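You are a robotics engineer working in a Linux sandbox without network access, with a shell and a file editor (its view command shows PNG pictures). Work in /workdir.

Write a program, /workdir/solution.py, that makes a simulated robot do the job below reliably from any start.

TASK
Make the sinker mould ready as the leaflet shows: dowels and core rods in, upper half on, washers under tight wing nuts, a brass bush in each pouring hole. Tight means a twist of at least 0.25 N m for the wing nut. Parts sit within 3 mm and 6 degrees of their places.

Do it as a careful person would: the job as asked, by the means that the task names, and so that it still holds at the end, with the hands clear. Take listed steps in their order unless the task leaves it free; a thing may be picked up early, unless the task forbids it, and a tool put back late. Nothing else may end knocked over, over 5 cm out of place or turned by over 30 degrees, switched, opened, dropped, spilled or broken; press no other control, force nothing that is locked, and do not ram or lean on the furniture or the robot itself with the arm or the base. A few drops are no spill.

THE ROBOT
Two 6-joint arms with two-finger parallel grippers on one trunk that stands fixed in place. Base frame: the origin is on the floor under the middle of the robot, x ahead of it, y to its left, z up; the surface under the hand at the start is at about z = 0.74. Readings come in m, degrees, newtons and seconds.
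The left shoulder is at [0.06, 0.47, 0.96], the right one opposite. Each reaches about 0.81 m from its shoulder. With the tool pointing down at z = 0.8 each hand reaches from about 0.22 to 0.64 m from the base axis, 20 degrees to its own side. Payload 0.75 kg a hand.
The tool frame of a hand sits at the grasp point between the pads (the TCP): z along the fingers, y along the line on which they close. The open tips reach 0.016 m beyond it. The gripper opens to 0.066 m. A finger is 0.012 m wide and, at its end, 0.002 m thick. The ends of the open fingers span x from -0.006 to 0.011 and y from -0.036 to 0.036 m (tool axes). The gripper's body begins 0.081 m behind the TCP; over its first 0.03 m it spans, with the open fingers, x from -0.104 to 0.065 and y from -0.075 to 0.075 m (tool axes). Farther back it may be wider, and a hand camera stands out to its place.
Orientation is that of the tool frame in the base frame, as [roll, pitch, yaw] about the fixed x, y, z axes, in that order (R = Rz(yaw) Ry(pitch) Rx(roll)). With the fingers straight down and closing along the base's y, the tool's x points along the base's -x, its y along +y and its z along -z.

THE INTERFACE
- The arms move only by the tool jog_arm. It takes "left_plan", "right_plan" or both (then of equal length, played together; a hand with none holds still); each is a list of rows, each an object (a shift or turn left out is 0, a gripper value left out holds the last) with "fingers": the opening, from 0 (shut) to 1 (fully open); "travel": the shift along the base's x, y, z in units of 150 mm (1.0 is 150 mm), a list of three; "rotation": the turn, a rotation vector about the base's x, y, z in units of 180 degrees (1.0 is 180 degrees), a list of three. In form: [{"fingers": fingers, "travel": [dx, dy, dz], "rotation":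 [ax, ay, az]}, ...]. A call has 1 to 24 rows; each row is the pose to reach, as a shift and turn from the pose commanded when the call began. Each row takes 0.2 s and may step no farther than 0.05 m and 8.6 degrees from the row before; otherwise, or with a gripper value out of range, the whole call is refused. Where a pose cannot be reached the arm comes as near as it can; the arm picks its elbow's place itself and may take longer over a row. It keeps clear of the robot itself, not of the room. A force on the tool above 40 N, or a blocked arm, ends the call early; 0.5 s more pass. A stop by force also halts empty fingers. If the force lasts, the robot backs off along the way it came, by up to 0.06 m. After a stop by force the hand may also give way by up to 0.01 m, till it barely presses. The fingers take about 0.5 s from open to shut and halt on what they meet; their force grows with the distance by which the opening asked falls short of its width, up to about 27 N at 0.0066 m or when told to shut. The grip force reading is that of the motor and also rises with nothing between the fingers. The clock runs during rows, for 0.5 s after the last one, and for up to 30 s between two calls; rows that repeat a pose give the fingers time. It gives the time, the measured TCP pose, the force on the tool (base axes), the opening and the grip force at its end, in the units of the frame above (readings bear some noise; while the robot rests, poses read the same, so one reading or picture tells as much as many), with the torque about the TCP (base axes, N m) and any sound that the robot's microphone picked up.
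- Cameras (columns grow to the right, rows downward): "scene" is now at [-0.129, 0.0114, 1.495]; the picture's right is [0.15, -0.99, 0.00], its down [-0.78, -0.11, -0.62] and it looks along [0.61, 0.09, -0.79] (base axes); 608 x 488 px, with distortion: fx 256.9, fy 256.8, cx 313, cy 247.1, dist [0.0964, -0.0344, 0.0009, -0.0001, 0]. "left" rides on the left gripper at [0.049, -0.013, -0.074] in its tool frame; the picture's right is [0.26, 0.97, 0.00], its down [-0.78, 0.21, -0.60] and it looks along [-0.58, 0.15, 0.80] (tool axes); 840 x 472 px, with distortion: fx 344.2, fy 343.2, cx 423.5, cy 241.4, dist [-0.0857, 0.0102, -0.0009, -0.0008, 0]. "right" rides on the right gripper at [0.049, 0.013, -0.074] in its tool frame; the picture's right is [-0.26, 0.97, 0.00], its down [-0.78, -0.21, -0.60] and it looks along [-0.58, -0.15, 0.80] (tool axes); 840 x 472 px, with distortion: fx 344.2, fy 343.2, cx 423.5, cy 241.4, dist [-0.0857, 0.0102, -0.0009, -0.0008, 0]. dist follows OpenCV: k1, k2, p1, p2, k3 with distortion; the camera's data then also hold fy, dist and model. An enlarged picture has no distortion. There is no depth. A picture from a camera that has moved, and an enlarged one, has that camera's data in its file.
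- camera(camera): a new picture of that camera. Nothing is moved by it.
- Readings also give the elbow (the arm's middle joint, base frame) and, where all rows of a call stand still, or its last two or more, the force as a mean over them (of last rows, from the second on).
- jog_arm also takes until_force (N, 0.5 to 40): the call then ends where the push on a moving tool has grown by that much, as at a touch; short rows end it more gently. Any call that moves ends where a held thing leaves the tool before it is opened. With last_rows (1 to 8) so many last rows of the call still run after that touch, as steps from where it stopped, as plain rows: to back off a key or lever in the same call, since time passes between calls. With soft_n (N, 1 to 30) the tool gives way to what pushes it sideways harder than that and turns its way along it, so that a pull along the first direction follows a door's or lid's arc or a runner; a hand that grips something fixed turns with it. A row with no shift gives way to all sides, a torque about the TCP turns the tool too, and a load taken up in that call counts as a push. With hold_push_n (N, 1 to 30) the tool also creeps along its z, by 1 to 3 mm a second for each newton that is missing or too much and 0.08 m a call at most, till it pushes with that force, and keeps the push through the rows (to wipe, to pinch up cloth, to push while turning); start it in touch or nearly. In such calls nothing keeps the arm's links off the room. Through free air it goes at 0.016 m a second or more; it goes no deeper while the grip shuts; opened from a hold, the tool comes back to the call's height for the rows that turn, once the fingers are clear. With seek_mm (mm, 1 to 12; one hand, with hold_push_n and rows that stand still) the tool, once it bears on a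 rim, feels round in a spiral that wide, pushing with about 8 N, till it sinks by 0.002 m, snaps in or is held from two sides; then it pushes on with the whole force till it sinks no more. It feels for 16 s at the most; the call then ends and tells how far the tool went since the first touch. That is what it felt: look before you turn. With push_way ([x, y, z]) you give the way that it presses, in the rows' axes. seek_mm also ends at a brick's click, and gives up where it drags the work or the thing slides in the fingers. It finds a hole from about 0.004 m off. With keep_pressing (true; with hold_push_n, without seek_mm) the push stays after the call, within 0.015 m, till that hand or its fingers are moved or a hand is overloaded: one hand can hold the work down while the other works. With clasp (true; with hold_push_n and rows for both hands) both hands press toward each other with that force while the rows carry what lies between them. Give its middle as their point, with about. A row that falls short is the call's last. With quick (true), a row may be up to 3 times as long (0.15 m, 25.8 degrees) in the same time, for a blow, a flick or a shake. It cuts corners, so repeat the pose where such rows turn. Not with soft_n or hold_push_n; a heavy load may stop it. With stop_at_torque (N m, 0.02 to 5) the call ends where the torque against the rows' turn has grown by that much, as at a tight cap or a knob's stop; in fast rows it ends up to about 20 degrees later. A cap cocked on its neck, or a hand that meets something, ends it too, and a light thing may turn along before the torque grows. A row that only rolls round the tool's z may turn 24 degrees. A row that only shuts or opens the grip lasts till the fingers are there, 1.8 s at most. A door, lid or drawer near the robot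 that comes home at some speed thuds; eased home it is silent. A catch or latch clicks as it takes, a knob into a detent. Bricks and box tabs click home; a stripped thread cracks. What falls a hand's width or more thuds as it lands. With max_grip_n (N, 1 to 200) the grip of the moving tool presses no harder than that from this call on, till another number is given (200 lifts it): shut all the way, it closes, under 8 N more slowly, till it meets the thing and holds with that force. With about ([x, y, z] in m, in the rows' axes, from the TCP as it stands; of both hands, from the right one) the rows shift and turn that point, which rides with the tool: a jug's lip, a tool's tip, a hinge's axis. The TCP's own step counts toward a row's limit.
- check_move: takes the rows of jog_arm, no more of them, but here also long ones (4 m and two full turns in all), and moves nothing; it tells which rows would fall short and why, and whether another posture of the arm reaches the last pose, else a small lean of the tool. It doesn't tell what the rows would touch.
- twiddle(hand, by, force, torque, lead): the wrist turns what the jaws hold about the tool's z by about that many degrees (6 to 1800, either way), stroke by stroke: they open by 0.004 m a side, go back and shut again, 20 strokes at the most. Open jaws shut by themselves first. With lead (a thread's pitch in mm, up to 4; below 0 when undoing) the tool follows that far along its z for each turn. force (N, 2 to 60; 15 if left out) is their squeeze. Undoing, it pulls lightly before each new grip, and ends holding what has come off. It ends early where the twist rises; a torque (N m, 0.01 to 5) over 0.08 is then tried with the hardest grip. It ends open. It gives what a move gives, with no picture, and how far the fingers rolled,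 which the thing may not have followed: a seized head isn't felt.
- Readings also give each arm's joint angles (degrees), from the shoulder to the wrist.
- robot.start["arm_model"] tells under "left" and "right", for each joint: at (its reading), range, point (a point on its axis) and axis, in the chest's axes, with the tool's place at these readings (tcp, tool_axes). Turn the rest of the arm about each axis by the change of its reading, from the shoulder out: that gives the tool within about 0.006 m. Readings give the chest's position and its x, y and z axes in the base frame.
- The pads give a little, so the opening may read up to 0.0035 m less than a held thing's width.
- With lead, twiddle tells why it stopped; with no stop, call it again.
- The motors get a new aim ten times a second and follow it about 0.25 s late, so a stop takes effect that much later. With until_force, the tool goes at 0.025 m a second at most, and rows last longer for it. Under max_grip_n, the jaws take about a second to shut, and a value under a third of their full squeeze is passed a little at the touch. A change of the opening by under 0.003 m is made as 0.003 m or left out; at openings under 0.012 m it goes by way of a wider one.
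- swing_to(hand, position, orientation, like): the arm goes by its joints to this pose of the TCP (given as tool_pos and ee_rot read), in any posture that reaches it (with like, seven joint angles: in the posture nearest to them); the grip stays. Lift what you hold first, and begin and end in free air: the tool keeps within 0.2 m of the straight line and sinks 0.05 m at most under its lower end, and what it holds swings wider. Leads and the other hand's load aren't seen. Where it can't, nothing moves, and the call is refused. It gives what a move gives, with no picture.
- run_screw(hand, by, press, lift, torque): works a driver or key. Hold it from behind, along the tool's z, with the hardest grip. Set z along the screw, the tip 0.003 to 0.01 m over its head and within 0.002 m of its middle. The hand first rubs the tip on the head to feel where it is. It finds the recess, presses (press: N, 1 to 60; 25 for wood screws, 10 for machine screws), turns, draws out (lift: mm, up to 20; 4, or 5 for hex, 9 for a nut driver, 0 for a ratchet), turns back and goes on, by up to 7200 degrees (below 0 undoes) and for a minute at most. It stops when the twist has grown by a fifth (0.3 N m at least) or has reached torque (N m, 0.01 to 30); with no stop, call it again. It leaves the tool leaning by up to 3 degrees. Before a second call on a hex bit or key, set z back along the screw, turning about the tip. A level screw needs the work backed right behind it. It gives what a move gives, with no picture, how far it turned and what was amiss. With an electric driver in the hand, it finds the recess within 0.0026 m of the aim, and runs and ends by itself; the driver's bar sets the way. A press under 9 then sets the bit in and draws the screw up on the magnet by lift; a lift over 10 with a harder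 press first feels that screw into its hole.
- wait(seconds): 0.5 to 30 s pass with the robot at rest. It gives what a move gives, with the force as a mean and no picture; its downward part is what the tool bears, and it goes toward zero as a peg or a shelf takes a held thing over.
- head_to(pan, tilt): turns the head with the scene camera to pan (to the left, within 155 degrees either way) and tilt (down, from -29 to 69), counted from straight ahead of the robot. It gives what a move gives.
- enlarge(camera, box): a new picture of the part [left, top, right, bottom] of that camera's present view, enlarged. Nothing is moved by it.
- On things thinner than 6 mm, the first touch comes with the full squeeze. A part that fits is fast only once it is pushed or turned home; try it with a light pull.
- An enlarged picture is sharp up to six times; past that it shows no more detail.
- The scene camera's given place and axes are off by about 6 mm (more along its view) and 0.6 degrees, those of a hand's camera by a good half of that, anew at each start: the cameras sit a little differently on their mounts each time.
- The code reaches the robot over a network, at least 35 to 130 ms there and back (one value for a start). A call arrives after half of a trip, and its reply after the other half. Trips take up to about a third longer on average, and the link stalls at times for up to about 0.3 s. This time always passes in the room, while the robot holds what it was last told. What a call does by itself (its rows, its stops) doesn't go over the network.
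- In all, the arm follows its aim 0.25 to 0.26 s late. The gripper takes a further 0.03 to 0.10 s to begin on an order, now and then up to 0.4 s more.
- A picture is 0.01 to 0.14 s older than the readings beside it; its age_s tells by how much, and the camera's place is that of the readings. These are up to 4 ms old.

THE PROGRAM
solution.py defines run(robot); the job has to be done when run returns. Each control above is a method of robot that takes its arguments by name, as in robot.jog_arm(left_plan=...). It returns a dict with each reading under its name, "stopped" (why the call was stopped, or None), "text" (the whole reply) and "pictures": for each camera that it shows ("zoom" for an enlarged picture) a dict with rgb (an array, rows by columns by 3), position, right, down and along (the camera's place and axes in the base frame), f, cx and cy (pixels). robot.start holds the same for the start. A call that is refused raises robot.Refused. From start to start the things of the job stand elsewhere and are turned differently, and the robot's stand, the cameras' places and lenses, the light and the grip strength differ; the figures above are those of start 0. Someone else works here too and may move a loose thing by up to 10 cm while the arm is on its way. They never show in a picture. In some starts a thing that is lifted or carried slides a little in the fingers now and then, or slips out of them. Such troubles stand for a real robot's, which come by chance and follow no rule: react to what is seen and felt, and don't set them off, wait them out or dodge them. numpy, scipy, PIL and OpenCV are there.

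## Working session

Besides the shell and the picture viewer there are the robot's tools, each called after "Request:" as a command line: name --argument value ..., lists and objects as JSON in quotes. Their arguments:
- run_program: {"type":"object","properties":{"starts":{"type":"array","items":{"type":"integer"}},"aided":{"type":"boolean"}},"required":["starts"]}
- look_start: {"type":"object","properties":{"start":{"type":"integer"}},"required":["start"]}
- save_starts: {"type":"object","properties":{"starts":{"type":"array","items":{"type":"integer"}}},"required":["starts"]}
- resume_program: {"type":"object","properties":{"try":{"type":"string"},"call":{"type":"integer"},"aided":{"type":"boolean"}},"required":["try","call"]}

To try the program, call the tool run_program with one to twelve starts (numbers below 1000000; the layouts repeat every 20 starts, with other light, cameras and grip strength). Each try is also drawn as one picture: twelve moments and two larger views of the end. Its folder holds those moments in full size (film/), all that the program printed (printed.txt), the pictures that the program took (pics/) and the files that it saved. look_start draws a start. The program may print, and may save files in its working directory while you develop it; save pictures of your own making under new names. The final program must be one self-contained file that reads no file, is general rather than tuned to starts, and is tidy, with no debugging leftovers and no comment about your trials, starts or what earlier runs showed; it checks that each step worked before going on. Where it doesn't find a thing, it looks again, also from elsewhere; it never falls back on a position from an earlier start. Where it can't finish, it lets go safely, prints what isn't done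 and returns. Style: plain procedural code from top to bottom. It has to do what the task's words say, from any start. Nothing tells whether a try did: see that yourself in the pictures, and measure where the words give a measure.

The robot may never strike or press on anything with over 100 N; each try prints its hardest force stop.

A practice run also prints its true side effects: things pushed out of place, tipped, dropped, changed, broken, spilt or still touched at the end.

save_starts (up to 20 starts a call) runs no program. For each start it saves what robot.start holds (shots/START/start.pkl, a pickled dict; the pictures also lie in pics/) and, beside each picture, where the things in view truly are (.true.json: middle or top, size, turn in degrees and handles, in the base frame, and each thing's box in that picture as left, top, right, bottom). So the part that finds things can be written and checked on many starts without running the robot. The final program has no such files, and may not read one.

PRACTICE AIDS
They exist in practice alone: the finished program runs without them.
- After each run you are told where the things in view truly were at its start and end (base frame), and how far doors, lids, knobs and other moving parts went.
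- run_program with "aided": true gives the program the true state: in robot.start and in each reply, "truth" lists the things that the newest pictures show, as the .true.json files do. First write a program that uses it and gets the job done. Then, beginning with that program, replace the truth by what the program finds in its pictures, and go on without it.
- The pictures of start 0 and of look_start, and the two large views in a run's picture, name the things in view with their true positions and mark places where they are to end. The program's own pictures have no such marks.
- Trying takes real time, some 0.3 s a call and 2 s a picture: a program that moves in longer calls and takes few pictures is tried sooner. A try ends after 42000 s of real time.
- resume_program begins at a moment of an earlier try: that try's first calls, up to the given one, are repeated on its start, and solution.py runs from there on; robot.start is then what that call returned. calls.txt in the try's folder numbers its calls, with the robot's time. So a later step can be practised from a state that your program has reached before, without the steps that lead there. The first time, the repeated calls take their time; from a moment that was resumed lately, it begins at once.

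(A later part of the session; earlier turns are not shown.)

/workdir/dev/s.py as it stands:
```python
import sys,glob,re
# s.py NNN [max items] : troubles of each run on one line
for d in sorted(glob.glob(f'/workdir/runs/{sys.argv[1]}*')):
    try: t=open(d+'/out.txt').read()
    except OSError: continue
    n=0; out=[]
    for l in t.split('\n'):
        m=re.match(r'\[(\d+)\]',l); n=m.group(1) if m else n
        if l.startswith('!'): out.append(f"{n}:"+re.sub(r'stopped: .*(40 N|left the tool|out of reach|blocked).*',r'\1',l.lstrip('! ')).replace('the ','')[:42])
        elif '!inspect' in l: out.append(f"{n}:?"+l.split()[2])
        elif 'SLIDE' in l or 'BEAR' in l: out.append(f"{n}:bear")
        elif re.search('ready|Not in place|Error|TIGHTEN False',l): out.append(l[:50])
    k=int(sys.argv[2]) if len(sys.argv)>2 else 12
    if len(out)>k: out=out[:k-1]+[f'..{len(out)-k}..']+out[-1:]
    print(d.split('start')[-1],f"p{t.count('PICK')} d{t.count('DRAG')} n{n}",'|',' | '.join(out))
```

```bash
cd /workdir; cat src/p4_see.py
```

```text
# ---------------------------------------------------------------- edges in pictures

def camera_pose(picture):
    axes = Rotation.from_matrix(np.c_[picture["right"], picture["down"], picture["along"]]).as_matrix()
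    return pose(picture["position"], axes)


def contrast(slope, level):
    """How strong a change of colour is; a change of brightness alone, as at a shadow, counts less."""
    change = slope / (level + 20)
    bright = change.mean(-1, keepdims=True)
    return np.sqrt(bright[..., 0] ** 2 + 4 * ((change - bright) ** 2).sum(-1))


def make_view(picture, camera):
    """An enlarged picture, which has no distortion, made ready for fitting."""
    image = picture["rgb"].astype(np.float32)
    view = Record(camera=camera, read=camera_pose(picture), f=picture["f"], edges=None, colours=None, screens=[],
                  centre=np.array([picture["cx"], picture["cy"]]), size=np.array(image.shape[1::-1]),
                  smooth=cv2.GaussianBlur(image, (0, 0), 0.9), level=cv2.GaussianBlur(image, (0, 0), 5))
    few = view.smooth[::4]
    view.grain = 2 * np.median(contrast((few[:, 2:] - few[:, :-2]) / 2, view.level[::4, 1:-1]))
    return view


def project(view, points):
    """The pixels and depths of points."""
    local = apply(inverse(view.T), points)
    depth = local[..., 2:]
    return local[..., :2] / np.maximum(depth, 0.005) * view.f + view.centre, depth[..., 0]


def within(view, pixels, border):
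    return (pixels > border).all(-1) & (pixels < view.size - 1 - border).all(-1)


def pixel_slopes(view, points, origin):
    """How the pixels of points change with a nudge of their body about origin."""
    x, y, z = apply(inverse(view.T), points).T
    shift = np.stack([np.c_[1 / z, 0 * z, -x / z ** 2], np.c_[0 * z, 1 / z, -y / z ** 2]], 1) * view.f @ view.T[:3, :3].T
    return np.concatenate([shift, np.cross((points - origin)[:, None], shift)], 2)


def hidden_by(form, T, points, eye, margin):
    """Which points a form at T, grown by margin, hides from the eye."""
    back = inverse(T)
    points, eye = apply(back, points), apply(back, eye)
    rays = eye - points
    ways = unit(rays)

    def passing(middle, radius):
        to = middle - eye
        return np.flatnonzero(to @ to - (ways @ to) ** 2 < (radius + 2 * abs(margin)) ** 2)

    hidden = np.zeros(len(points), bool)
    for solid in form.solids if len(passing(form.middle, form.radius)) else ():
        near = passing(solid["middle"], solid["radius"])
        room = solid["offsets"] + margin - points[near] @ solid["normals"].T
        speed = rays[near] @ solid["normals"].T
        t = room / np.where(np.abs(speed) < 1e-9, 1e-9, speed)
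        hidden[near] |= np.where(speed <= -1e-9, t, 0).max(1, initial=0) < np.where(speed > -1e-9, t, 1).min(1, initial=1)
    return hidden


def in_sight(view, points, blockers):
    pixels, depth = project(view, points)
    keep = (depth > 0.015) & within(view, pixels, 4)
    for form, T, margin in blockers:
        if keep.any():
            keep[keep] = ~hidden_by(form, T, points[keep], view.T[:3, 3], margin)
    return keep


def outline(view, form, T, blockers):
    """The edge points of a form that a view shows: their trust, places, pixels and normals in the picture."""
    way = unit(apply(inverse(T), view.T[:3, 3]) - form.point)
    a, b = (form.n1 * way).sum(1), (form.n2 * way).sum(1)
    index = np.flatnonzero((a * b < 0) | (form.sharp & (np.maximum(a, b) > 0.12)))
    index = index[in_sight(view, apply(T, form.point[index]), [(form, T, -0.2 * MM)] + blockers)]
    n1, n2, (a, b) = form.n1[index], form.n2[index], np.where(a * b < 0, np.abs([a, b]), 1)[:, index, None]
    points = apply(T, form.point[index] + form.rounding[index, None] * (unit(b * n1 + a * n2) - n1 - n2))
    pixels = project(view, points)[0]
    along = project(view, points + 0.1 * MM * form.tangent[index] @ T[:3, :3].T)[0] - pixels
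    return form.trust[index], points, pixels, unit(along[:, ::-1] * [1, -1])


def sample(image, pixels):
    pixels = pixels.astype(np.float32)
    return cv2.remap(image, pixels[..., 0], pixels[..., 1], cv2.INTER_LINEAR, borderMode=cv2.BORDER_REPLICATE)


def nearest_edges(view, pixels, normals, blur):
    """For each pixel, how far along its normal the picture has an edge within about blur, and how surely (0 to 1)."""
    reach = int(3 * blur + 1)
    line = pixels[:, None] + np.arange(-reach - 2, reach + 3)[None, :, None] * normals[:, None]
    side = 1.5 * normals[:, None, ::-1] * [1, -1]
    colour = sum(sample(view.smooth, line + k * side) for k in (-1, 0, 1)) / 3
    strength = contrast((colour[:, 2:] - colour[:, :-2]) / 2, sample(view.level, pixels[:, None]))
    left, here, right = strength[:, :-2], strength[:, 1:-1], strength[:, 2:]
    peak = (here > left) & (here >= right)
    offset = np.arange(-reach, reach + 1) + 0.5 * (left - right) / np.minimum(left - 2 * here + right, -1e-9) * peak
    above = np.maximum(here - view.grain, 0)
    weight = peak * above / (above + 0.03) * np.exp(-offset ** 2 / (2 * blur ** 2))
    total = weight.sum(1)
    return (weight * offset).sum(1) / (total + 1e-9), total / (total + 0.15)


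def edge_maps(view, blur):
    """For eight directions of the normal, how near each pixel of the halved picture is to such an edge."""
    if view.edges is None:
        small, level = cv2.pyrDown(view.smooth), cv2.pyrDown(view.level)
        du, dv = cv2.Sobel(small, -1, 1, 0) / 8, cv2.Sobel(small, -1, 0, 1) / 8
        s = np.dstack([contrast(np.cos(a) * du + np.sin(a) * dv, level) for a in np.float32(np.arange(8) * np.pi / 8)])
        s -= s.mean(-1, keepdims=True) + 0.5 * view.grain
        np.maximum(s, 0, out=s)
        view.edges = {0: (s / (s + 0.015)).astype(np.float16)}
    level = max(1, int(round(2 * np.log2(blur))))
    if level not in view.edges:
        halves = (view.edges[0][..., k:k + 4].astype(np.float32) for k in (0, 4))
        view.edges[level] = np.dstack([cv2.GaussianBlur(half, (0, 0), 2 ** (level / 2 - 1)).astype(np.float16) for half in halves])
    return view.edges[level]


def edge_score(maps, pixels, normals, trust):
    way = np.round(np.arctan2(normals[..., 1], normals[..., 0]) / (np.pi / 8)).astype(int) % 8
    at = np.clip(np.round(pixels / 2).astype(int), 0, np.array(maps.shape[1::-1]) - 1)
    return maps[at[..., 1], at[..., 0], way] @ trust / trust.sum()


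def search(view, trust, pixels, normals, slopes, spread):
    """The nudge, drawn from the covariance spread, that lays an outline best on the picture's edges."""
    dice = np.random.default_rng(0)
    pick = dice.permutation(len(pixels))[:300]
    trust, pixels, normals = trust[pick], pixels[pick].astype(np.float32), normals[pick]
    root = np.linalg.cholesky(spread + 1e-14 * np.eye(6))
    moves = (slopes[pick] @ root).astype(np.float32)
    scale = np.sqrt((moves ** 2).sum((1, 2)).mean())
    count = int(np.clip(80 * scale, 500, 3000))
    tries, width = dice.normal(size=(count, 6)) * dice.uniform(0.2, 1.3, (count, 1)), 1.0
    while True:
        moved = pixels + np.tensordot(tries.astype(np.float32), moves, (1, 2))
        score = edge_score(edge_maps(view, max(1.5, 0.25 * width * scale)), moved, normals, trust)
        best = tries[np.argsort(-score * (1 - 0.004 * (tries ** 2).sum(1)))[:count // 100 + 10]]
        if width * scale < 2.5:
            return root @ best[0]
        width *= 0.6
        tries = np.vstack([best, np.repeat(best, 30, 0) + 0.5 * width * dice.normal(size=(30 * len(best), 6))])


def fit(view, form, T, spread, blockers, d=None):
    """Lays a form, believed at T with the covariance spread, on a view, beginning at the nudge d if one is given.

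    Gives the nudge, what the edges tell of it as an information matrix and vector, the share of the outline
    that lies on edges and the outline's weight; or None where too little of the form is in sight.
    """
    trust, points, pixels, normals = outline(view, form, T if d is None else nudge(T, d), blockers)
    if trust.sum() < 10:
        return None
    if d is None:
        slopes = pixel_slopes(view, points, T[:3, 3])
        across = np.einsum("ni,nij->nj", normals, slopes)
        vague = np.sqrt(((across @ spread) * across).sum(1).mean()) > 1.8
        d = search(view, trust, pixels, normals, slopes, spread) if vague else np.zeros(6)
    for blur in (2.6, 2, 1.5, 1.2, 1.2):
        placed = nudge(T, d)
        trust, points, pixels, normals = outline(view, form, placed, blockers)
        if trust.sum() < 8:
            return None
        offset, sure = nearest_edges(view, pixels, normals, blur)
        across = np.einsum("ni,nij->nj", normals, pixel_slopes(view, points, placed[:3, 3]))
        weighed = across.T * trust * sure / (2 * blur ** 2)
        H = weighed @ across
        g = weighed @ offset + H @ d
        d = spread @ np.linalg.solve(np.eye(6) + H @ spread, g)
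    return Record(d=d, H=H, g=g, support=trust @ sure / trust.sum(), weight=trust.sum(), T=nudge(T, d))


# ---------------------------------------------------------------- the filter

def place_of(job, thing):
    """A thing's pose on the bench; one that is held is kept in the axes of its tool."""
    return tool_of(job, thing.hand) @ thing.T if thing.hand else thing.T


def believe(job, thing, T, spread, hand=None, sway=None):
    """Enters a thing at T, in doubt by spread and by the errors sway @ state of what it was placed by."""
    thing.T, thing.hand, thing.seat = T, hand, None
    job.P[thing.slot] = job.P[:, thing.slot] = 0
    job.P[thing.slot, thing.slot] = spread
    if sway is not None:
        job.P[thing.slot] += sway @ job.P
        job.P[:, thing.slot] += job.P @ sway.T


def believe_on_base(job, thing, local, spread):
    """Enters a part at a pose and with a doubt that are given in the axes of the base."""
    T, axes, sway = job.base.T @ local, both(job.base.T[:3, :3]), np.zeros((6, len(job.P)))
    sway[:, job.base.slot] = lever(job.base.T[:3, 3], T[:3, 3])
    believe(job, thing, T, axes @ spread @ axes.T, sway=sway)


def lose(job, thing):
    """Counts a thing as missing, with a hint where to look for it first."""
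    job.hints.append((thing.kind, place_of(job, thing)))
    thing.T, thing.hand, thing.sure, thing.surveyed = None, None, False, False
    carry_along(job)


def carry_along(job):
    """Keeps what is seated or on a stud with the base; a seated upper half is a piece of the mould's own model."""
    for thing in job.things:
        if thing.seat is not None:
            thing.T = None if job.base.T is None or thing.kind == "upper" else job.base.T @ thing.seat
        elif thing.stud is not None and (thing.T is None or job.base.T is None):
            thing.T = None if job.base.T is None else raised(job.base.T @ thing.stud, 4 * MM)


def shake(job, thing, shift, angle):
    """Allows for a thing having moved by some millimetres and degrees; what is heavy stays flat on the bench."""
    flat = np.array([1, 1, 0, 0, 0, 1]) if thing.kind in FITTINGS else 1
    job.P[thing.slot, thing.slot] += doubt(shift, angle) * flat


def known(job, *kinds):
    return [thing for thing in job.things if thing.T is not None and (not kinds or thing.kind in kinds)]


def loose(job, *kinds):
    """The parts that lie somewhere but in a seat or in a hand."""
    return [thing for thing in known(job, *kinds or PARTS) if thing.seat is None and not thing.hand]


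def missing(job, *kinds):
    return [thing for thing in job.things if thing.T is None and thing.seat is None and (not kinds or thing.kind in kinds)]


def free_seats(job, kind):
    taken = [thing.seat for thing in job.things if thing.kind == kind and thing.seat is not None]
    return [seat for seat in SEATS[kind] if all(np.linalg.norm(gap(seat, other)[:3]) > 0.01 for other in taken)]


def fingers_of(job, hand):
    half = job.arms[hand].opening / 2
    return [Record(kind=kind, T=pose(side * half * EY), hand=hand, slot=None)
            for kind, side in (("finger -", -1), ("finger +", 1))]


def aim_view(job, view):
    """Sets a view's pose to where its camera truly is."""
    if view.camera == "scene":
        view.T = nudge(view.read, job.error[SCENE])
    else:
        view.T = tool_of(job, view.camera) @ nudge(job.arms[view.camera].mount, job.error[MOUNT[view.camera]])


def relative_sway(job, view, thing):
    """How errors of the state nudge a thing against the camera of a view."""
    point = place_of(job, thing)[:3, 3]
    M = tool_sway(job, thing.hand, point) if thing.hand else np.zeros((6, len(job.P)))
    if thing.slot:
        M[:, thing.slot] = both(tool_of(job, thing.hand)[:3, :3]) if thing.hand else np.eye(6)
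    if view.camera == "scene":
        M[:, SCENE] = -lever(view.T[:3, 3], point)
    else:
        M -= tool_sway(job, view.camera, point)
        M[:, MOUNT[view.camera]] = -lever(view.T[:3, 3], point) @ both(tool_of(job, view.camera)[:3, :3])
    if thing.kind in ROUND:
        axis = place_of(job, thing)[:3, 2]
        M[3:] -= np.outer(axis, axis @ M[3:])
    return M


def learn(job, M, spread, H, g):
    """Takes in information (H, g) about the nudge M @ state, whose covariance before it was spread."""
    gain = job.P @ M.T @ np.linalg.inv(np.eye(6) + H @ spread)
    change = gain @ g
    job.P -= gain @ H @ M @ job.P
    job.P = (job.P + job.P.T) / 2
    job.error += change[:FIRST_THING]
    for thing in known(job):
        thing.T = nudge(thing.T, change[thing.slot])
    carry_along(job)


def blockers_for(job, view, thing):
    fingers = fingers_of(job, view.camera) if view.camera in HANDS else []
    others = [other for other in known(job) + fingers if other is not thing and (other.slot or other.kind != thing.kind)]
    return view.screens + [(FORMS[other.kind], place_of(job, other), (-0.2 if other.kind in LARGE else 0.7) * MM)
                           for other in others]


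def model_doubt(view, thing, T):
    """What a wire model's own faults and a blurred outline leave open, however many edges agree."""
    radius = FORMS[thing.kind].radius
    ray = T[:3, 3] - view.T[:3, 3]
    spread = doubt(0.12, 0.15 / (radius / MM) / DEG)
    spread[:3, :3] += np.outer(ray, ray) * ((1.5 if thing.kind == "nut" else 0.22) * MM / radius) ** 2
    return spread


def sight(job, view, thing, d=None, least=None):
    """Fits a thing in a view, and learns from it if the fit has the least support asked or else is borne out."""
    aim_view(job, view)
    T, M = place_of(job, thing), relative_sway(job, view, thing)
    spread = M @ job.P @ M.T + model_doubt(view, thing, T)
    blockers = blockers_for(job, view, thing)
    found = fit(view, FORMS[thing.kind], T, spread, blockers, d)
    if found:
        found.good = found.support > least if least else borne_out(job, view, thing, found, blockers)
        found.good &= not wrong_way_up(view, thing, found.T)
        if found.good:
            learn(job, M, spread, found.H, found.g)
    return found


def rough_shift(job, view, anchor):
    """The nudge of the anchor by which all that is well known falls on the edges of a badly aimed view."""
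    aim_view(job, view)
    sure = [thing for thing in known(job) if not thing.hand]
    lines = [outline(view, FORMS[thing.kind], thing.T, blockers_for(job, view, thing)) for thing in sure]
    trust, points, pixels, normals = (np.concatenate(column) for column in zip(*lines))
    M = relative_sway(job, view, anchor)
    return search(view, trust, pixels, normals, pixel_slopes(view, points, anchor.T[:3, 3]), M @ job.P @ M.T)


def hand_view(job, hand):
    return make_view(job.robot.enlarge(camera=hand, box=[120, 0, 720, 337])["pictures"]["zoom"], hand)


def large_in(job, view, besides=None):
    """The large things in a hand's view with the weights of their outlines, the weightiest first."""
    note_posture(job, view.camera, view.read @ inverse(job.arms[view.camera].mount))
    aim_view(job, view)
    things = [thing for thing in known(job, *LARGE) if not thing.hand and thing is not besides]
    weights = [outline(view, FORMS[thing.kind], thing.T, [])[0].sum() for thing in things]
    return [(things[i], weights[i]) for i in np.argsort(weights)[::-1] if weights[i] > 30]


def study(job, view, besides=None, rough=False):
    """Learns from the fingers and the large things in a hand's view, and gives the fits of the latter."""
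    things = large_in(job, view, besides)
    if job.arms[view.camera].held is None:
        for finger in fingers_of(job, view.camera):
            sight(job, view, finger)
    fits = [sight(job, view, thing, rough_shift(job, view, thing) if rough and not rank else None)
            for rank, (thing, _) in enumerate(things)]
    return [found for found in fits if found]


def look(job, hand, besides=None):
    view = hand_view(job, hand)
    study(job, view, besides)
    return view


def follow_up(job, view, thing, slight, great):
    """Finds a thing again that may have moved slightly or, if that fits better, more (millimetres and degrees)."""
    shake(job, thing, *slight)
    near, before = sight(job, view, thing, least=0.7), job.P.copy()
    if near and near.good:
        return near
    shake(job, thing, *great)
    found = sight(job, view, thing, least=1)
    if near and (not found or near.support > found.support):
        job.P, found = before, near
    found = found and sight(job, view, thing, found.d)
    return found if found and found.good else None
```

```bash
cd /workdir; cat src/p5_find.py; cat dev/e6.py dev/mk.sh dev/w.sh
```

```text
# ---------------------------------------------------------------- finding things

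# Hues as the logarithms of red and blue over green, counted from the bench's own green.
COLOURS = ("bench", "wood", "dim", "grey", "dark", "orange", "brass", "gaudy", "taken")
BENCH, WOOD, DIM, GREY, DARK, ORANGE, BRASS, GAUDY, TAKEN = range(len(COLOURS))
HUES = {"bench": [(0, 0)], "wood": [(0.38, -0.18), (0.43, -0.28)], "grey": [(0.13, 0.07), (0.22, 0.11)],
        "orange": [(0.6, -0.4), (0.72, -0.65)], "brass": [(0.3, -0.7), (0.47, -0.68), (0.6, -1), (0.7, -1.5)],
        "gaudy": [(1.2, 0), (-0.4, 0.7)]}
# How well each colour of a pixel speaks for a face of the given colour. Dim is shadow, or metal that mirrors the ground.
LIKENESS = {"wood": (-1, 1, 0, -0.3, -0.2, 0, 0, 0, 0),
            "grey": (-1, -0.6, 0.25, 1, 0.3, -1, -1, 0, -0.5),
            "dark": (-1, -1, 0.35, 0.1, 1, -1, -1, -1, -0.5),
            "orange": (-1, -0.7, -0.5, -1, -0.5, 1, -0.3, 0, -0.5),
            "brass": (-1, -0.8, -0.4, -1, -0.2, -0.2, 1, -1, -0.5),
            "red": (0, 0, 0, -3, 0, 0, 0, 8, 0)}
# The ways a thing may lie, as its turn about x in degrees.
RESTS = {"rod": (90,), "bush": (0, 180, 90, 50, 115), "dowel": (0, 90), "nut": (90, 120, 0, 180)}
# The solids of a fitting on which a part may lie.
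FLOORS = {"nut board": (0,), "rod board": (0,), "base": (0, 1, 2), "mould": (0, 1, -2)}


def colours_of(job, view):
    """The index in COLOURS of each pixel."""
    if view.colours is None:
        logs = np.log(view.smooth + 4)
        if view.camera not in job.green:
            few = logs[::8, ::8].reshape(-1, 3)
            few = few[few[:, 1] > 3.7]
            redness = few[:, 0] - few[:, 1]
            job.green[view.camera] = np.median(few[redness < np.percentile(redness, 8) + 0.06], 0)
        logs -= job.green[view.camera]
        red, blue = logs[..., 0] - logs[..., 1], logs[..., 2] - logs[..., 1]
        nearest, view.colours = np.full(red.shape, np.inf, np.float32), np.zeros(red.shape, np.uint8)
        for name, hues in HUES.items():
            for r, b in hues:
                distance = (red - r) ** 2 + (blue - b) ** 2
                view.colours[distance < nearest] = COLOURS.index(name)
                nearest = np.minimum(nearest, distance)
        stride = 4 if view.camera == "scene" else 8
        few = cv2.medianBlur(view.smooth[::stride, ::stride, 1].astype(np.uint8), 17)
        shade = np.log((view.smooth[..., 1] + 4) / (cv2.resize(few, tuple(view.size)) + np.float32(4)))
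        ground, level = view.colours <= WOOD, logs[..., 1]
        view.colours[ground & (shade < -0.28)] = DIM
        view.colours[ground & (shade < -0.7) & (level < -0.7) | (view.colours == GREY) & (level < -0.45)] = DARK
    return view.colours


def paint(canvas, pixels, value):
    cv2.fillConvexPoly(canvas, cv2.convexHull(np.round(pixels * 16).astype(np.int32)), value, shift=4)


def blank(view, canvas, form, T, value):
    """Paints over a form in a picture of the view's size."""
    for solid in form.solids:
        pixels, depth = project(view, apply(T, solid["corners"]))
        if depth.min() > 0.005:
            paint(canvas, pixels, value)


def faces_of(form):
    return list(dict.fromkeys(solid["colour"] for solid in form.solids if solid["colour"]))


def silhouette(view, form, T, stride):
    """A mask for each of the form's colours and one for a ring round it, and their corner in the thinned picture."""
    pixels = project(view, apply(T, form.corners))[0] / stride
    corner = np.floor(pixels.min(0)).astype(int) - 4
    canvas = np.zeros(np.ceil(pixels.max(0) - corner + 5).astype(int)[::-1], np.uint8)
    faces = faces_of(form)
    for solid in form.solids:
        if solid["colour"]:
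            paint(canvas, project(view, apply(T, solid["corners"]))[0] / stride - corner, faces.index(solid["colour"]) + 1)
    ring = cv2.dilate(canvas, np.ones((9, 9))) > cv2.dilate(canvas, np.ones((3, 3))) * 9
    return np.dstack([canvas == i + 1 for i in range(len(faces))] + [ring]).astype(np.float32), corner


def likeness_table(form):
    """For each colour of a pixel, what it counts in each mask of a silhouette."""
    rows = [LIKENESS[face] for face in faces_of(form)]
    return np.array(rows + [-1.0 * (np.array(rows[0]) == 1)], np.float32).T


def cut(image, corner, size, fill):
    return cv2.warpAffine(image, np.c_[np.eye(2), -corner], tuple(size), flags=cv2.INTER_NEAREST, borderValue=fill)


def colour_match(job, view, form, T, blockers):
    """How well the colours of what is in sight of a form are right, from -1 to 1."""
    if project(view, apply(T, form.corners))[1].min() < 0.02:
        return 0
    masks, corner = silhouette(view, form, T, 1)
    size = np.array(masks.shape[1::-1])
    window = Record(T=view.T, f=view.f, centre=view.centre - corner)
    patch = cut(colours_of(job, view), corner, size, 255)
    for other, place, _ in blockers:
        if other in (FORMS["finger -"], FORMS["finger +"]):
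            blank(window, patch, other, place, 255)
    seen = patch < 255
    return (masks[seen][:, :-1] * likeness_table(form)[patch[seen], :-1]).sum() / (masks[seen][:, :-1].sum() + 20)


def wrong_way_up(view, thing, T):
    """Whether a close view of a bush's end belies it: the funnel is darker than its rim, and the shoulder is not."""
    facing = unit(view.T[:3, 3] - T[:3, 3]) @ T[:3, 2]
    if thing.kind != "bush" or thing.hand or view.camera == "scene" or abs(facing) < 0.7:
        return False
    rings = np.array([oval(0, 0, 11.2 if facing > 0 else -3.4, radius) for radius in (8, 10.2)]) * MM
    inside, rim = np.median(sample(view.smooth, project(view, apply(T, rings))[0])[..., 1], 1)
    return (inside < 0.8 * rim) != (facing > 0)


def unexplained(job, view, thing):
    """A mask of the pixels of a hand's view that are neither on the lettering nor on the outline of another thing."""
    mask, place, thing.T = np.ones(view.size[::-1], np.float32), thing.T, None
    if job.base.kind == "mould":
        blank(view, mask, FORMS["lettering"], job.base.T, 0)
    for other in known(job) + fingers_of(job, view.camera):
        _, _, pixels, normals = outline(view, FORMS[other.kind], place_of(job, other), blockers_for(job, view, other))
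        for pixel, along in zip(pixels, 9 * normals[:, ::-1] * [1, -1]):
            cv2.line(mask, np.int32(pixel - along), np.int32(pixel + along), 0, 5)
    thing.T = place
    return mask


def own_support(view, mask, form, T, blockers):
    """The share of a form's outline within a mask that lies on edges; what is hidden of it counts a little against it."""
    trust, _, pixels, normals = outline(view, form, T, blockers)
    own = trust * sample(mask, pixels[None])[0]
    return own @ nearest_edges(view, pixels, normals, 1.2)[1] / (0.7 * own.sum() + 0.3 * outline(view, form, T, [])[0].sum())


def borne_out(job, view, thing, found, blockers):
    """Whether a fit is to be believed.

    Where the edges leave that open, the colour decides for a part far away, and for a nut, which is as grey as the
    mould under it, the edges that nothing else explains.
    """
    form = FORMS[thing.kind]
    if not 0.42 < found.support < 0.62 or thing.kind not in PARTS or thing.kind in LARGE:
        return found.support > 0.42
    if view.camera == "scene":
        return colour_match(job, view, form, found.T, blockers) > 0.2
    return (thing.kind == "nut" and not thing.hand and lies_on_mould(job, thing)
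            and own_support(view, unexplained(job, view, thing), form, found.T, blockers) > 0.42)


def point_at(view, pixel, height):
    """The point of a pixel's ray at the given height."""
    ray = view.T[:3, :3] @ np.r_[(pixel - view.centre) / view.f, 1]
    return view.T[:3, 3] + ray * (height - view.T[2, 3]) / min(ray[2], -0.05)


def floor_under(job, point_over):
    """The height of the bench, a board or a step of the mould under a point, which may depend on that height."""
    floor = TABLE
    for thing in known(job, *FITTINGS):
        for index in FLOORS[thing.kind]:
            corners = FORMS[thing.kind].solids[index]["corners"]
            low, high = corners.min(0), corners.max(0)
            local = (point_over(TABLE + high[2]) - thing.T[:3, 3]) @ thing.T[:3, :2]
            if (local > low[:2]).all() and (local < high[:2]).all():
                floor = max(floor, TABLE + high[2])
    return floor


def lies_on_mould(job, thing):
    return job.base.T is not None and (np.abs(apply(inverse(job.base.T), thing.T[:3, 3])[:2]) < (0.135, 0.06)).all()


def settle(job, nut):
    """A nut shows its distance badly; one that is seen about standing or lying on the ground is taken to do so."""
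    up, slot = nut.T[:3, 2], np.eye(len(job.P))[nut.slot]
    stands = up[2] > 0.7
    rest = pose(nut.T[:3, 3], turn(np.cross(up, EZ if stands else unit(up * [1, 1, 0]))) @ nut.T[:3, :3])
    rest[2, 3] = floor_under(job, lambda _: nut.T[:3, 3]) + (10 if stands else 7.8) * MM
    d, tilting = gap(rest, nut.T), unit(np.cross(up, EZ))
    if abs(d[2]) < 4 * MM and np.linalg.norm(d[3:]) < 10 * DEG:
        H = np.diag([0, 0, 1 / (0.3 * MM) ** 2, 0, 0, 0])
        H[3:, 3:] = (np.diag([1, 1, 0]) if stands else np.outer(tilting, tilting)) / DEG ** 2
        learn(job, slot, job.P[nut.slot, nut.slot], H, H @ d)


def standing(job, view, kind, pixel, R):
    """The pose with the turn R and its origin on the ray of a pixel at which a thing stands on what is under it."""
    height = -(FORMS[kind].corners @ R[2]).min()
    floor = TABLE if kind in FITTINGS else floor_under(job, lambda level: point_at(view, pixel, level + height))
    return pose(point_at(view, pixel, floor + height), R)


def rests_of(kind, most, leans=()):
    """The turns in which a thing may lie or lean, with up to so many headings for each way."""
    return [(spin(2, yaw) @ spin(0, rest * DEG))[:3, :3] for rest in RESTS.get(kind, (0,)) + leans
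            for yaw in np.linspace(0, 2 * np.pi, 1 if kind in ROUND and rest % 180 == 0 else most, endpoint=False)]


def guesses(job, view, colours, kind, pixel):
    """The poses near a pixel that explain the colours best, each unlike the others, with their scores."""
    form, table = FORMS[kind], likeness_table(FORMS[kind])
    radius = form.radius * view.f / project(view, point_at(view, pixel, TABLE + 0.02))[1]
    stride = max(1, round(radius / 28))
    at, found = np.round(pixel / stride).astype(int), []
    colours = np.ascontiguousarray(colours[::stride, ::stride])
    for R in rests_of(kind, min(72, int(1600 * form.radius))):
        masks, corner = silhouette(view, form, standing(job, view, kind, pixel, R), stride)
        size = np.array(masks.shape[1::-1])
        scores = cv2.matchTemplate(table[cut(colours, at - size + 1, 2 * size - 1, TAKEN)], masks, cv2.TM_CCORR)
        _, score, _, shift = cv2.minMaxLoc(scores * masks[::-1, ::-1].max(-1))
        T = standing(job, view, kind, pixel + (at - size + 1 + shift - corner) * stride, R)
        found.append((score, score / masks[..., :-1].sum(), T))
    kept = []
    found.sort(key=lambda guess: -guess[0])
    for score, share, T in found:
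        if share > 0.15 and score > 0.6 * found[0][0]:
            if all(np.linalg.norm(gap(T, other)[3:]) > 0.6 for _, other in kept):
                kept.append((score, T))
    return [(score / kept[0][0], T) for score, T in kept[:5 if view.camera == "scene" else 12]]


def first_doubt(view, kind, T):
    """What is open about a guess: mostly how high along its ray it lies and how it leans."""
    if kind in FITTINGS:
        return doubt(np.array([6, 6, 0.01]), np.array([0.01, 0.01, 3]))
    ray = unit(T[:3, 3] - view.T[:3, 3])
    spread = doubt(*{"upper": (4, np.array([5, 5, 3])), "rod": (2, np.array([12, 12, 5]))}.get(kind, (1.5, 8)))
    spread[:3, :3] += np.outer(ray, ray) * (6 * MM) ** 2
    if kind == "rod":
        spread = lever(apply(T, [0, 0, -29 * MM]), T[:3, 3]) @ spread @ lever(apply(T, [0, 0, -29 * MM]), T[:3, 3]).T
    return spread


def fitted_guesses(job, view, colours, thing, pixel):
    """The fits of a thing near a pixel."""
    form, blockers, fits = FORMS[thing.kind], blockers_for(job, view, thing), []
    for share, T in guesses(job, view, colours, thing.kind, pixel):
        spread = first_doubt(view, thing.kind, T)
        found = fit(view, form, T, spread, blockers)
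        if found:
            found.match = colour_match(job, view, form, found.T, blockers)
            found.worth = found.support + 0.5 * share + 0.3 * found.match - 0.005 * found.d @ np.linalg.solve(spread, found.d)
            found.ground = ground_share(view, colours, form, found.T)
            found.kind, found.guess, found.spread = thing.kind, T, spread
            fits.append(found)
    return sorted(fits, key=lambda found: -found.worth)


def take_guess(job, view, thing, found):
    """Enters a fresh find in the filter, tied to the camera that saw it."""
    thing.T = found.guess
    sway = -relative_sway(job, view, thing)
    sway[:, thing.slot] = sway[[2, 3, 4] if thing.kind in FITTINGS else [2]] = 0
    believe(job, thing, found.guess, found.spread, sway=sway)
    sight(job, view, thing, found.d, least=0.4)
    carry_along(job)


def free_colours(job, view, besides=None):
    """The colours of a view with the fingers and the known things but the boards painted over.

    Orange and brass stay on the mould, which has neither.
    """
    colours = colours_of(job, view).copy()
    small, large = np.zeros((2, *colours.shape), np.uint8)
    for thing in known(job) + (fingers_of(job, view.camera) if view.camera in HANDS else []):
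        if thing is not besides and thing.kind not in BOARDS and (not thing.hand or thing.hand == view.camera):
            blank(view, large if thing.kind in LARGE else small, FORMS[thing.kind], place_of(job, thing), 1)
    large[(colours == ORANGE) | (colours == BRASS)] = 0
    colours[cv2.dilate(small | large, np.ones((3, 3))) > 0] = TAKEN
    return colours


def blobs(job, view, colours, kind, count):
    """The pixels where the colour of a kind stands out most from bench and boards, at about its size."""
    form = FORMS[kind]
    size = min(form.solids[0]["radius"], np.sort(np.ptp(form.solids[0]["corners"], axis=0))[1] * 0.8)
    size *= 0.6 * view.f / project(view, point_at(view, view.size / 2, TABLE))[1]
    stride = max(1, int(size / 3))

    def mean(image, width):
        small = cv2.blur(image.astype(np.float32), (stride, stride))[::stride, ::stride]
        return cv2.GaussianBlur(small, (0, 0), width * size / stride)

    key = np.maximum(likeness_table(form)[:, :2 if kind == job.base.kind else 1].max(1), 0)[colours]
    level = mean(key, 1) - mean(key, 2.5)
    ground = mean(colours <= DIM, 2.5) / (mean(colours != TAKEN, 2.5) - mean(key == 1, 2.5) * (kind in ("rod", "upper")) + 0.01)
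    peaks = np.argwhere((level == cv2.dilate(level, np.ones((7, 7)))) & (level > 0.06) & (ground > (0.65 if kind == "rod" else 0.45)))
    pixels = []
    for peak in peaks[np.argsort(-level[tuple(peaks.T)])]:
        pixel = peak[::-1] * float(stride)
        x, y, _ = point_at(view, pixel, TABLE + 0.01)
        if job.front - 0.005 < x < 0.74 and abs(y) < 0.68 and all(np.linalg.norm(pixel - other) > (3.5 if kind == "rod" else 2) * size for other in pixels):
            pixels.append(pixel)
    return pixels[:count]


def ground_share(view, colours, form, T):
    """The share of bench and board in the picture just round a form."""
    masks, corner = silhouette(view, form, T, 2)
    patch = cut(colours[::2, ::2], corner, masks.shape[1::-1], TAKEN)[masks[..., -1] > 0]
    return ((patch <= DIM).sum() + 10) / ((patch != TAKEN).sum() + 10)


def convincing(found):
    return found.support > 0.45 and found.match > 0.25 and found.ground > 0.5


def discover(job, view):
    """Finds in a view the things whose place is not known, large ones first."""
    for kinds in ((job.base.kind,), BOARDS, ("upper",), ("rod", "bush"), ("washer", "nut", "dowel")):
        wanted = {kind: missing(job, kind) for kind in kinds if missing(job, kind)}
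        if not wanted:
            continue
        aim_view(job, view)
        colours = free_colours(job, view)
        fits = [found for kind, things in wanted.items()
                for pixel in blobs(job, view, colours, kind, len(things) + (2 if kind in FITTINGS else 7))
                for found in fitted_guesses(job, view, colours, things[0], pixel)[:1]]
        for found in sorted(fits, key=lambda found: -found.support - 0.3 * found.match):
            taken = [thing.T[:3, 3] for thing in known(job, *kinds) if not thing.hand]
            taken += [point for kind, point in job.mistakes if kind == found.kind]
            alone = all(np.linalg.norm(found.T[:3, 3] - point) > (0.1 if found.kind in FITTINGS else 0.015) for point in taken)
            if wanted[found.kind] and alone and convincing(found):
                take_guess(job, view, wanted[found.kind].pop(), found)


def second_opinion(job, view, thing, found):
    """How well the scene camera's last view bears out a fit from another view."""
    ray, spread = unit(found.T[:3, 3] - view.T[:3, 3]), doubt(1, 3)
    spread[:3, :3] += np.outer(ray, ray) * (3 * MM) ** 2
    aim_view(job, job.scene)
    blockers = blockers_for(job, job.scene, thing)
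    other = fit(job.scene, FORMS[thing.kind], found.T, spread, blockers)
    return other.support + 0.5 * colour_match(job, job.scene, FORMS[thing.kind], other.T, blockers) if other else 0.6


def unrest(job, heights, thing, T):
    """How many millimetres a part at T would be off resting on the ground, with a tenth for each degree of an odd lean."""
    points = apply(T, FORMS[thing.kind].point)
    sunk = floor_under(job, lambda _: points[points[:, 2].argmin()]) - points[:, 2].min()
    afloat = (points[:, 2] - heights[cells_of(points)]).min()
    lean = np.abs(angle_between(T[:3, 2], EZ) / DEG - np.array([0, 90, 180] + [120] * (thing.kind == "nut"))).min()
    return np.clip(max(sunk, afloat) / MM - 2, 0, 6) + 0.1 * np.clip(lean - 8, 0, 15)


def guesses_by_edges(job, view, mask, thing):
    """The poses within some centimetres of a part's believed place that lay its outline best on the edges in a mask."""
    edge_maps(view, 1)
    maps = edge_maps(Record(edges={0: view.edges[0] * cv2.pyrDown(mask)[..., None] ** 4}), 4)
    shifts, found = np.array(list(product(np.arange(-12, 13, 3) * MM, repeat=2))), []
    spots = thing.T[:3, 3] + np.array(list(product((-0.024, 0, 0.024), (-0.024, 0, 0.024), [0])))
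    for pixel, R in product(project(view, spots)[0], rests_of(thing.kind, 24, (30, 65) if thing.kind == "washer" else ())):
        T = standing(job, view, thing.kind, pixel, R)
        trust, points, pixels, normals = outline(view, FORMS[thing.kind], T, [])
        if within(view, pixel, 40) and trust.sum() > 20:
            moves = pixel_slopes(view, points, T[:3, 3])[..., :2]
            scores = edge_score(maps, pixels + np.tensordot(shifts, moves, (1, 2)), normals, trust)
            found.append((scores.max(), standing(job, view, thing.kind, pixel + moves.mean(0) @ shifts[scores.argmax()], R)))
    return [T for _, T in sorted(found, key=lambda guess: -guess[0])[:40]]


def fits_by_edges(job, view, thing):
    """The fits of a part that explain edges which nothing else does; on the mould, its colour does not stand out."""
    form, blockers, mask, fits = FORMS[thing.kind], blockers_for(job, view, thing), unexplained(job, view, thing), []
    for T in guesses_by_edges(job, view, mask, thing):
        spread = doubt(np.array([2, 2, 1.5]), np.array([4, 4, 8]))
        found = fit(view, form, T, spread, blockers)
        if found:
            share = own_support(view, mask, form, found.T, blockers)
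            found.worth, found.guess, found.spread = 0.4 + 2 * share, T, spread
            fits += [found] * int(share > (0.53 if thing.kind == "nut" else 0.62))
    return fits


def identify(job, view, thing):
    """Settles from a close view how a part lies at or near its believed place; tells whether it is there."""
    aim_view(job, view)
    colours, place = free_colours(job, view, thing), thing.T[:3, 3]
    pixels = [project(view, place)[0]] + blobs(job, view, colours, thing.kind, 2)
    fits = [found for pixel in pixels if np.linalg.norm(point_at(view, pixel, place[2]) - place) < 0.06
            for found in fitted_guesses(job, view, colours, thing, pixel) if convincing(found) and found.support > 0.55]
    if lies_on_mould(job, thing) and thing.kind not in ("rod", "bush"):
        fits += fits_by_edges(job, view, thing)
    heights = room_of(job, thing).tips
    for found in fits:
        found.worth -= 3 * np.linalg.norm(found.T[:3, 3] - place) + 0.05 * unrest(job, heights, thing, found.T)
        found.worth -= 0.3 * wrong_way_up(view, thing, found.T)
        found.worth += 0.6 * second_opinion(job, view, thing, found) if thing.surveyed else 0
    if fits:
        take_guess(job, view, thing, max(fits, key=lambda found: found.worth))
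    if fits and thing.surveyed:
        sight(job, job.scene, thing)
    return bool(fits)


def scene_picture(job, point):
    """The sharpest picture that the scene camera gives round a point."""
    middle = project(job.wide, np.array(point))[0]
    return job.robot.enlarge(camera="scene", box=[*(middle - (51, 41)), *(middle + (51, 41))])["pictures"]["zoom"]


def glance(job, point):
    """The scene camera's view of a point with the hands where they are."""
    view = make_view(scene_picture(job, point), "scene")
    for hand in HANDS:
        view.screens.append((FORMS["gripper"], tool_of(job, hand), 0))
        view.screens += [(FORMS[finger.kind], place_of(job, finger), 2 * MM) for finger in fingers_of(job, hand)]
    return view


def scene_view(job):
    """Joins enlarged pictures of the scene camera into one sharp view of the whole bench."""
    plain = job.robot.camera(camera="scene")["pictures"]["scene"]
    wide = job.wide = Record(T=camera_pose(plain), f=plain["f"], centre=np.array([plain["cx"], plain["cy"]]))
    tiles = [scene_picture(job, (x, y, TABLE)) for x in (0.37, 0.6) for y in (0.52, 0.26, 0, -0.26, -0.52)]
    f = tiles[-1]["f"]
    frame = project(wide, np.array([(0.21, 0.7, TABLE), (0.21, -0.7, TABLE), (0.85, 0, TABLE)]))[0]
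    frame = (frame - wide.centre) * f / wide.f
    centre = -frame.min(0)
    image = np.zeros((*np.ptp(frame, axis=0).astype(int)[::-1], 3), np.uint8)
    for tile in [plain] + tiles:
        k = f / tile["f"]
        warp = np.c_[k * np.eye(2), centre - k * np.array([tile["cx"], tile["cy"]])]
        cv2.warpAffine(tile["rgb"], warp, image.shape[1::-1], image, cv2.INTER_LINEAR, cv2.BORDER_TRANSPARENT)
    return make_view(dict(plain, rgb=image, f=f, cx=centre[0], cy=centre[1]), "scene")
MOST_IDLE=4
cd /workdir; if [ "$1" = e0 ]; then cat src/p[1-9]_*.py dev/aid.py > solution.py; else cat src/p[1-9]_*.py dev/aid.py dev/trace.py dev/$1.py dev/logwrap.py > solution.py; fi; python3 dev/undef.py
# window of a log: w.sh run from to [width] [extra grep -v]
grep -v "^  File\|^    \|^Trace" /workdir/runs/$1/out.txt | awk -v a=$2 -v b=$3 '/^\[[0-9]/{n=substr($1,2)+0} n>=a&&n<=b' | grep -v "see base\|see mould\|see nut board\|see rod board${5:+\\|$5}" | cut -c1-${4:-150}
```

```bash
cd /workdir; python3 dev/s.py 044 30 | grep -A32 "start183" | head -40; bash dev/w.sh 044_start183 500 625 170 "see finger" | head -150
```

```text
[501]   jaws 0.0 -> 11.8 N 32.7
[503]   see rod held 0.82 w65 [-0.2, 0.3, -0.0, -0.6, -1.0, 0.6] err[-8.8, 0.4, -1.5] tilt 93/4
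[503] INSERT [68.0, 4.5, 32.0]
[505]   see rod held 0.81 w64 [0.1, -0.1, -0.2, -0.4, -0.0, -0.2] err[-8.6, 0.8, -1.9] tilt 90/3
[510]   see rod held 0.82 w66 [0.1, -0.1, -0.2, 0.5, 0.3, -0.0] err[-9.0, 1.3, -1.2] tilt 90/3
[510]   misfit [[0.3, 0.6, 5.6], [0.3, 0.4, 6.0]] F [  6.  -10.2  -0.1]
[513]   misfit [[0.5, -1.1, 8.1], [0.5, -1.2, 8.1]] F [ 4.4 -7.4  0.6]
[516]   misfit [[0.3, -0.1, 7.6], [0.3, -0.1, 7.6]] F [ 4.4 -8.7  0.9]
[517]   misfit [[-0.6, 0.5, 0.1], [-0.6, 0.4, 0.2]] F [  7.1 -12.3   2.1]
[517]   misfit [[-0.6, 0.5, 0.1], [-0.6, 0.4, 0.2]] F [  7.1 -12.3   2.1]
[517]   misfit [[-0.6, 0.5, 0.1], [-0.6, 0.4, 0.2]] F [  7.1 -12.3   2.1]
[518]   jaws 22.8 -> 22.9 N 0.1
[520]   see rod  0.81 w58 [-0.2, 0.3, -0.9, -0.9, 0.6, -0.3] err[-9.4, 1.1, -0.9] tilt 91/1
[520] SEATED rod#7 [-0.3, -0.2, -0.9] 0.7
[522]   see dowel  0.79 w42 [0.1, 0.1, 0.6, 0.1, 0.4, -0.0] err[-8.6, 1.4, 0.6] tilt 0/0
[522] SEATED dowel#3 [-0.1, 0.1, 0.6] 0.4
[522]   see dowel  NOT SEEN [0.0, 0.0, 0.0, 0.0, 0.0, 0.0] err[-9.3, 1.3, 0.0] tilt 0/0
[525]   see dowel  0.77 w40 [0.1, -0.0, 0.7, -0.2, 0.0, 0.0] err[-8.9, 1.0, 0.7] tilt 0/0
[525] SEATED dowel#4 [0.0, 0.1, 0.7] 0.2
[528]   see rod  0.84 w86 [-0.5, -0.0, -0.1, -0.3, -0.2, -0.4] err[-9.1, 1.5, -0.1] tilt 90/1
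[528] SEATED rod#6 [0.0, -0.5, -0.1] 0.5
[528]   see rod  0.82 w85 [-0.9, -0.1, -0.3, 0.9, -0.4, -0.5] err[-8.8, 0.4, -0.3] tilt 90/1
[528] SEATED rod#8 [0.1, -0.9, -0.3] 0.6
[528]   see rod  0.82 w41 [0.0, -0.1, -0.1, 0.4, -0.1, -0.2] err[-9.2, 0.4, -0.1] tilt 90/1
[528] SEATED rod#5 [0.1, 0.0, -0.1] 0.2
[528]   see rod  0.80 w22 [0.7, 0.1, 0.2, -0.0, -0.1, 0.0] err[-8.9, 1.6, 0.2] tilt 90/1
[528] SEATED rod#9 [-0.1, 0.7, 0.2] 0.2
[528]   see rod  0.83 w16 [-0.4, -0.1, 0.3, 0.0, -0.1, -0.3] err[-9.3, 0.5, 0.3] tilt 90/1
[528] SEATED rod#7 [0.1, -0.4, 0.3] 0.3
[528] PICK upper#10 [461.6, -460.8, 747.9] up [0.0, -0.0, 1.0] right grip 10 cost 1.6/0.4
[531]   see upper  0.83 w148 [0.2, 0.2, 0.4, -0.3, 0.3, -0.0] err[-8.2, 0.4, 0.3] tilt 1/0
[533]   see upper  0.45 w93 [0.1, 12.2, -0.0, -1.5, -0.2, -0.4] err[-58.1, 1.5, 0.3] tilt 2/0
[534]   jaws 62.0 -> 61.7 N 0.1
[539]   jaws 0.0 -> 51.7 N 33.3
[541]   see upper held 0.50 w92 [-4.3, 0.3, -1.3, -5.0, 12.4, -0.6] err[-50.9, 2.7, 12.3] tilt 14/13
!! no way to put the upper down
[541] CLEAR
[544]   see upper held 0.71 w144 [-8.8, -0.3, 5.9, 5.0, 18.3, -0.6] err[-36.0, 2.3, 18.9] tilt 32/33
[544] SET DOWN [420.0, -430.0, 748.0] [0. 0. 1.] q [  -2.   30.  111.   15.   46. -133.]
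[550]   see upper held 0.67 w185 [0.9, -0.0, 2.2, 0.2, 5.5, -0.0] err[9.0, -27.7, 3.1] tilt 5/5
[558]   jaws 62.0 -> 61.7 N 0.1
[560]   see upper  0.69 w187 [0.4, -0.6, 0.7, -0.4, -0.4, 0.0] err[9.4, -29.2, 0.7] tilt 1/0
[572]   see upper  0.51 w315 [-0.3, -0.3, -0.7, 0.1, -0.3, -0.1] err[9.1, -29.5, 0.0] tilt 1/0
[572] SURVEY doubts [] rss 353
[574]   see dowel  0.73 w42 [0.0, 0.0, 1.4, -0.2, 0.2, 0.0] err[-8.5, 1.2, 1.4] tilt 0/0
[574] SEATED dowel#3 [-0.0, 0.0, 1.4] 0.3
[574]   see dowel  NOT SEEN [0.0, 0.0, 0.0, 0.0, 0.0, 0.0] err[-8.8, 1.3, 0.0] tilt 0/0
[576]   see dowel  0.79 w43 [0.1, 0.1, -0.0, -0.2, 0.1, 0.0] err[-8.7, 1.4, -0.0] tilt 0/0
[576] SEATED dowel#4 [-0.1, 0.1, -0.0] 0.2
[578]   see rod  0.84 w86 [-0.4, -0.1, -0.2, -0.1, -0.2, -0.4] err[-9.0, 1.5, -0.2] tilt 90/1
[578] SEATED rod#6 [0.1, -0.4, -0.2] 0.5
[578]   see rod  0.82 w85 [-0.8, -0.1, -0.4, 0.8, -0.4, -0.5] err[-8.7, 0.5, -0.4] tilt 90/1
[578] SEATED rod#8 [0.1, -0.8, -0.4] 0.6
[578]   see rod  0.81 w40 [0.0, -0.1, -0.1, 0.3, -0.1, -0.1] err[-9.1, 0.5, -0.0] tilt 90/1
[578] SEATED rod#5 [0.1, 0.0, -0.1] 0.2
[578]   see rod  0.80 w21 [0.7, 0.1, 0.2, -0.0, -0.2, 0.0] err[-8.8, 1.7, 0.2] tilt 90/1
[578] SEATED rod#9 [-0.1, 0.7, 0.2] 0.2
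[578]   see rod  0.83 w15 [-0.5, -0.1, 0.4, 0.0, -0.1, -0.2] err[-9.2, 0.6, 0.4] tilt 90/1
[578] SEATED rod#7 [0.1, -0.5, 0.4] 0.3
[578] PICK upper#10 [421.1, -430.5, 747.9] up [-0.01, -0.01, 1.0] right grip 10 cost 2.3/1.0
[581]   see upper  0.74 w147 [-0.1, 0.4, 0.4, 0.4, 0.1, 0.2] err[9.0, -29.1, 0.3] tilt 1/0
[583]   see upper  0.80 w100 [0.1, -0.1, -0.1, -0.1, 0.1, -0.0] err[9.1, -29.2, 0.2] tilt 0/0
[584]   jaws 62.0 -> 61.7 N 0.1
[589]   jaws 0.0 -> 52.1 N 33.1
[591]   see upper held 0.79 w93 [1.2, -0.0, 0.3, 0.4, 15.2, 0.2] err[9.0, -27.2, 9.9] tilt 16/16
[591] SET DOWN [600.0, -230.0, 760.0] [0. 0. 1.] q [ 23.  61.  43.   3.  71. 112.]
[599]   see upper held 0.83 w113 [0.4, 0.0, 0.5, -0.2, 8.6, 0.0] err[-7.9, 34.7, 5.8] tilt 9/9
[607]   jaws 62.0 -> 61.9 N 0.1
[609]   see upper  0.66 w182 [-0.3, -0.1, 0.9, 0.3, 0.4, 0.1] err[-8.0, 35.8, 0.9] tilt 1/0
[609] PICK upper#10 [600.0, -230.2, 760.9] up [-0.01, -0.01, 1.0] right grip 14 cost 3.2/1.7
[612]   see upper  0.53 w187 [-0.2, -0.4, -0.0, 0.3, 0.4, 0.1] err[-8.2, 35.4, 0.9] tilt 1/0
[614]   see upper  0.54 w193 [-0.1, 0.1, -0.5, -0.3, -0.9, -0.0] err[-8.2, 35.4, 0.5] tilt 0/0
[615]   jaws 62.0 -> 61.9 N 0.1
[621]   jaws 0.0 -> 52.1 N 33.5
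[623]   see upper held 0.63 w183 [-1.0, -0.0, 0.2, 0.5, -6.7, -0.1] err[-7.3, 34.6, 5.2] tilt 8/8
[623] INSERT [0.0, 18.0, 40.0]
!! the right arm stopped: stopped in row 5 (right hand): the force on the tool passed its limit at 40 N (the readings are from after the stop); the commanded pose is now 
[624] CLEAR
```

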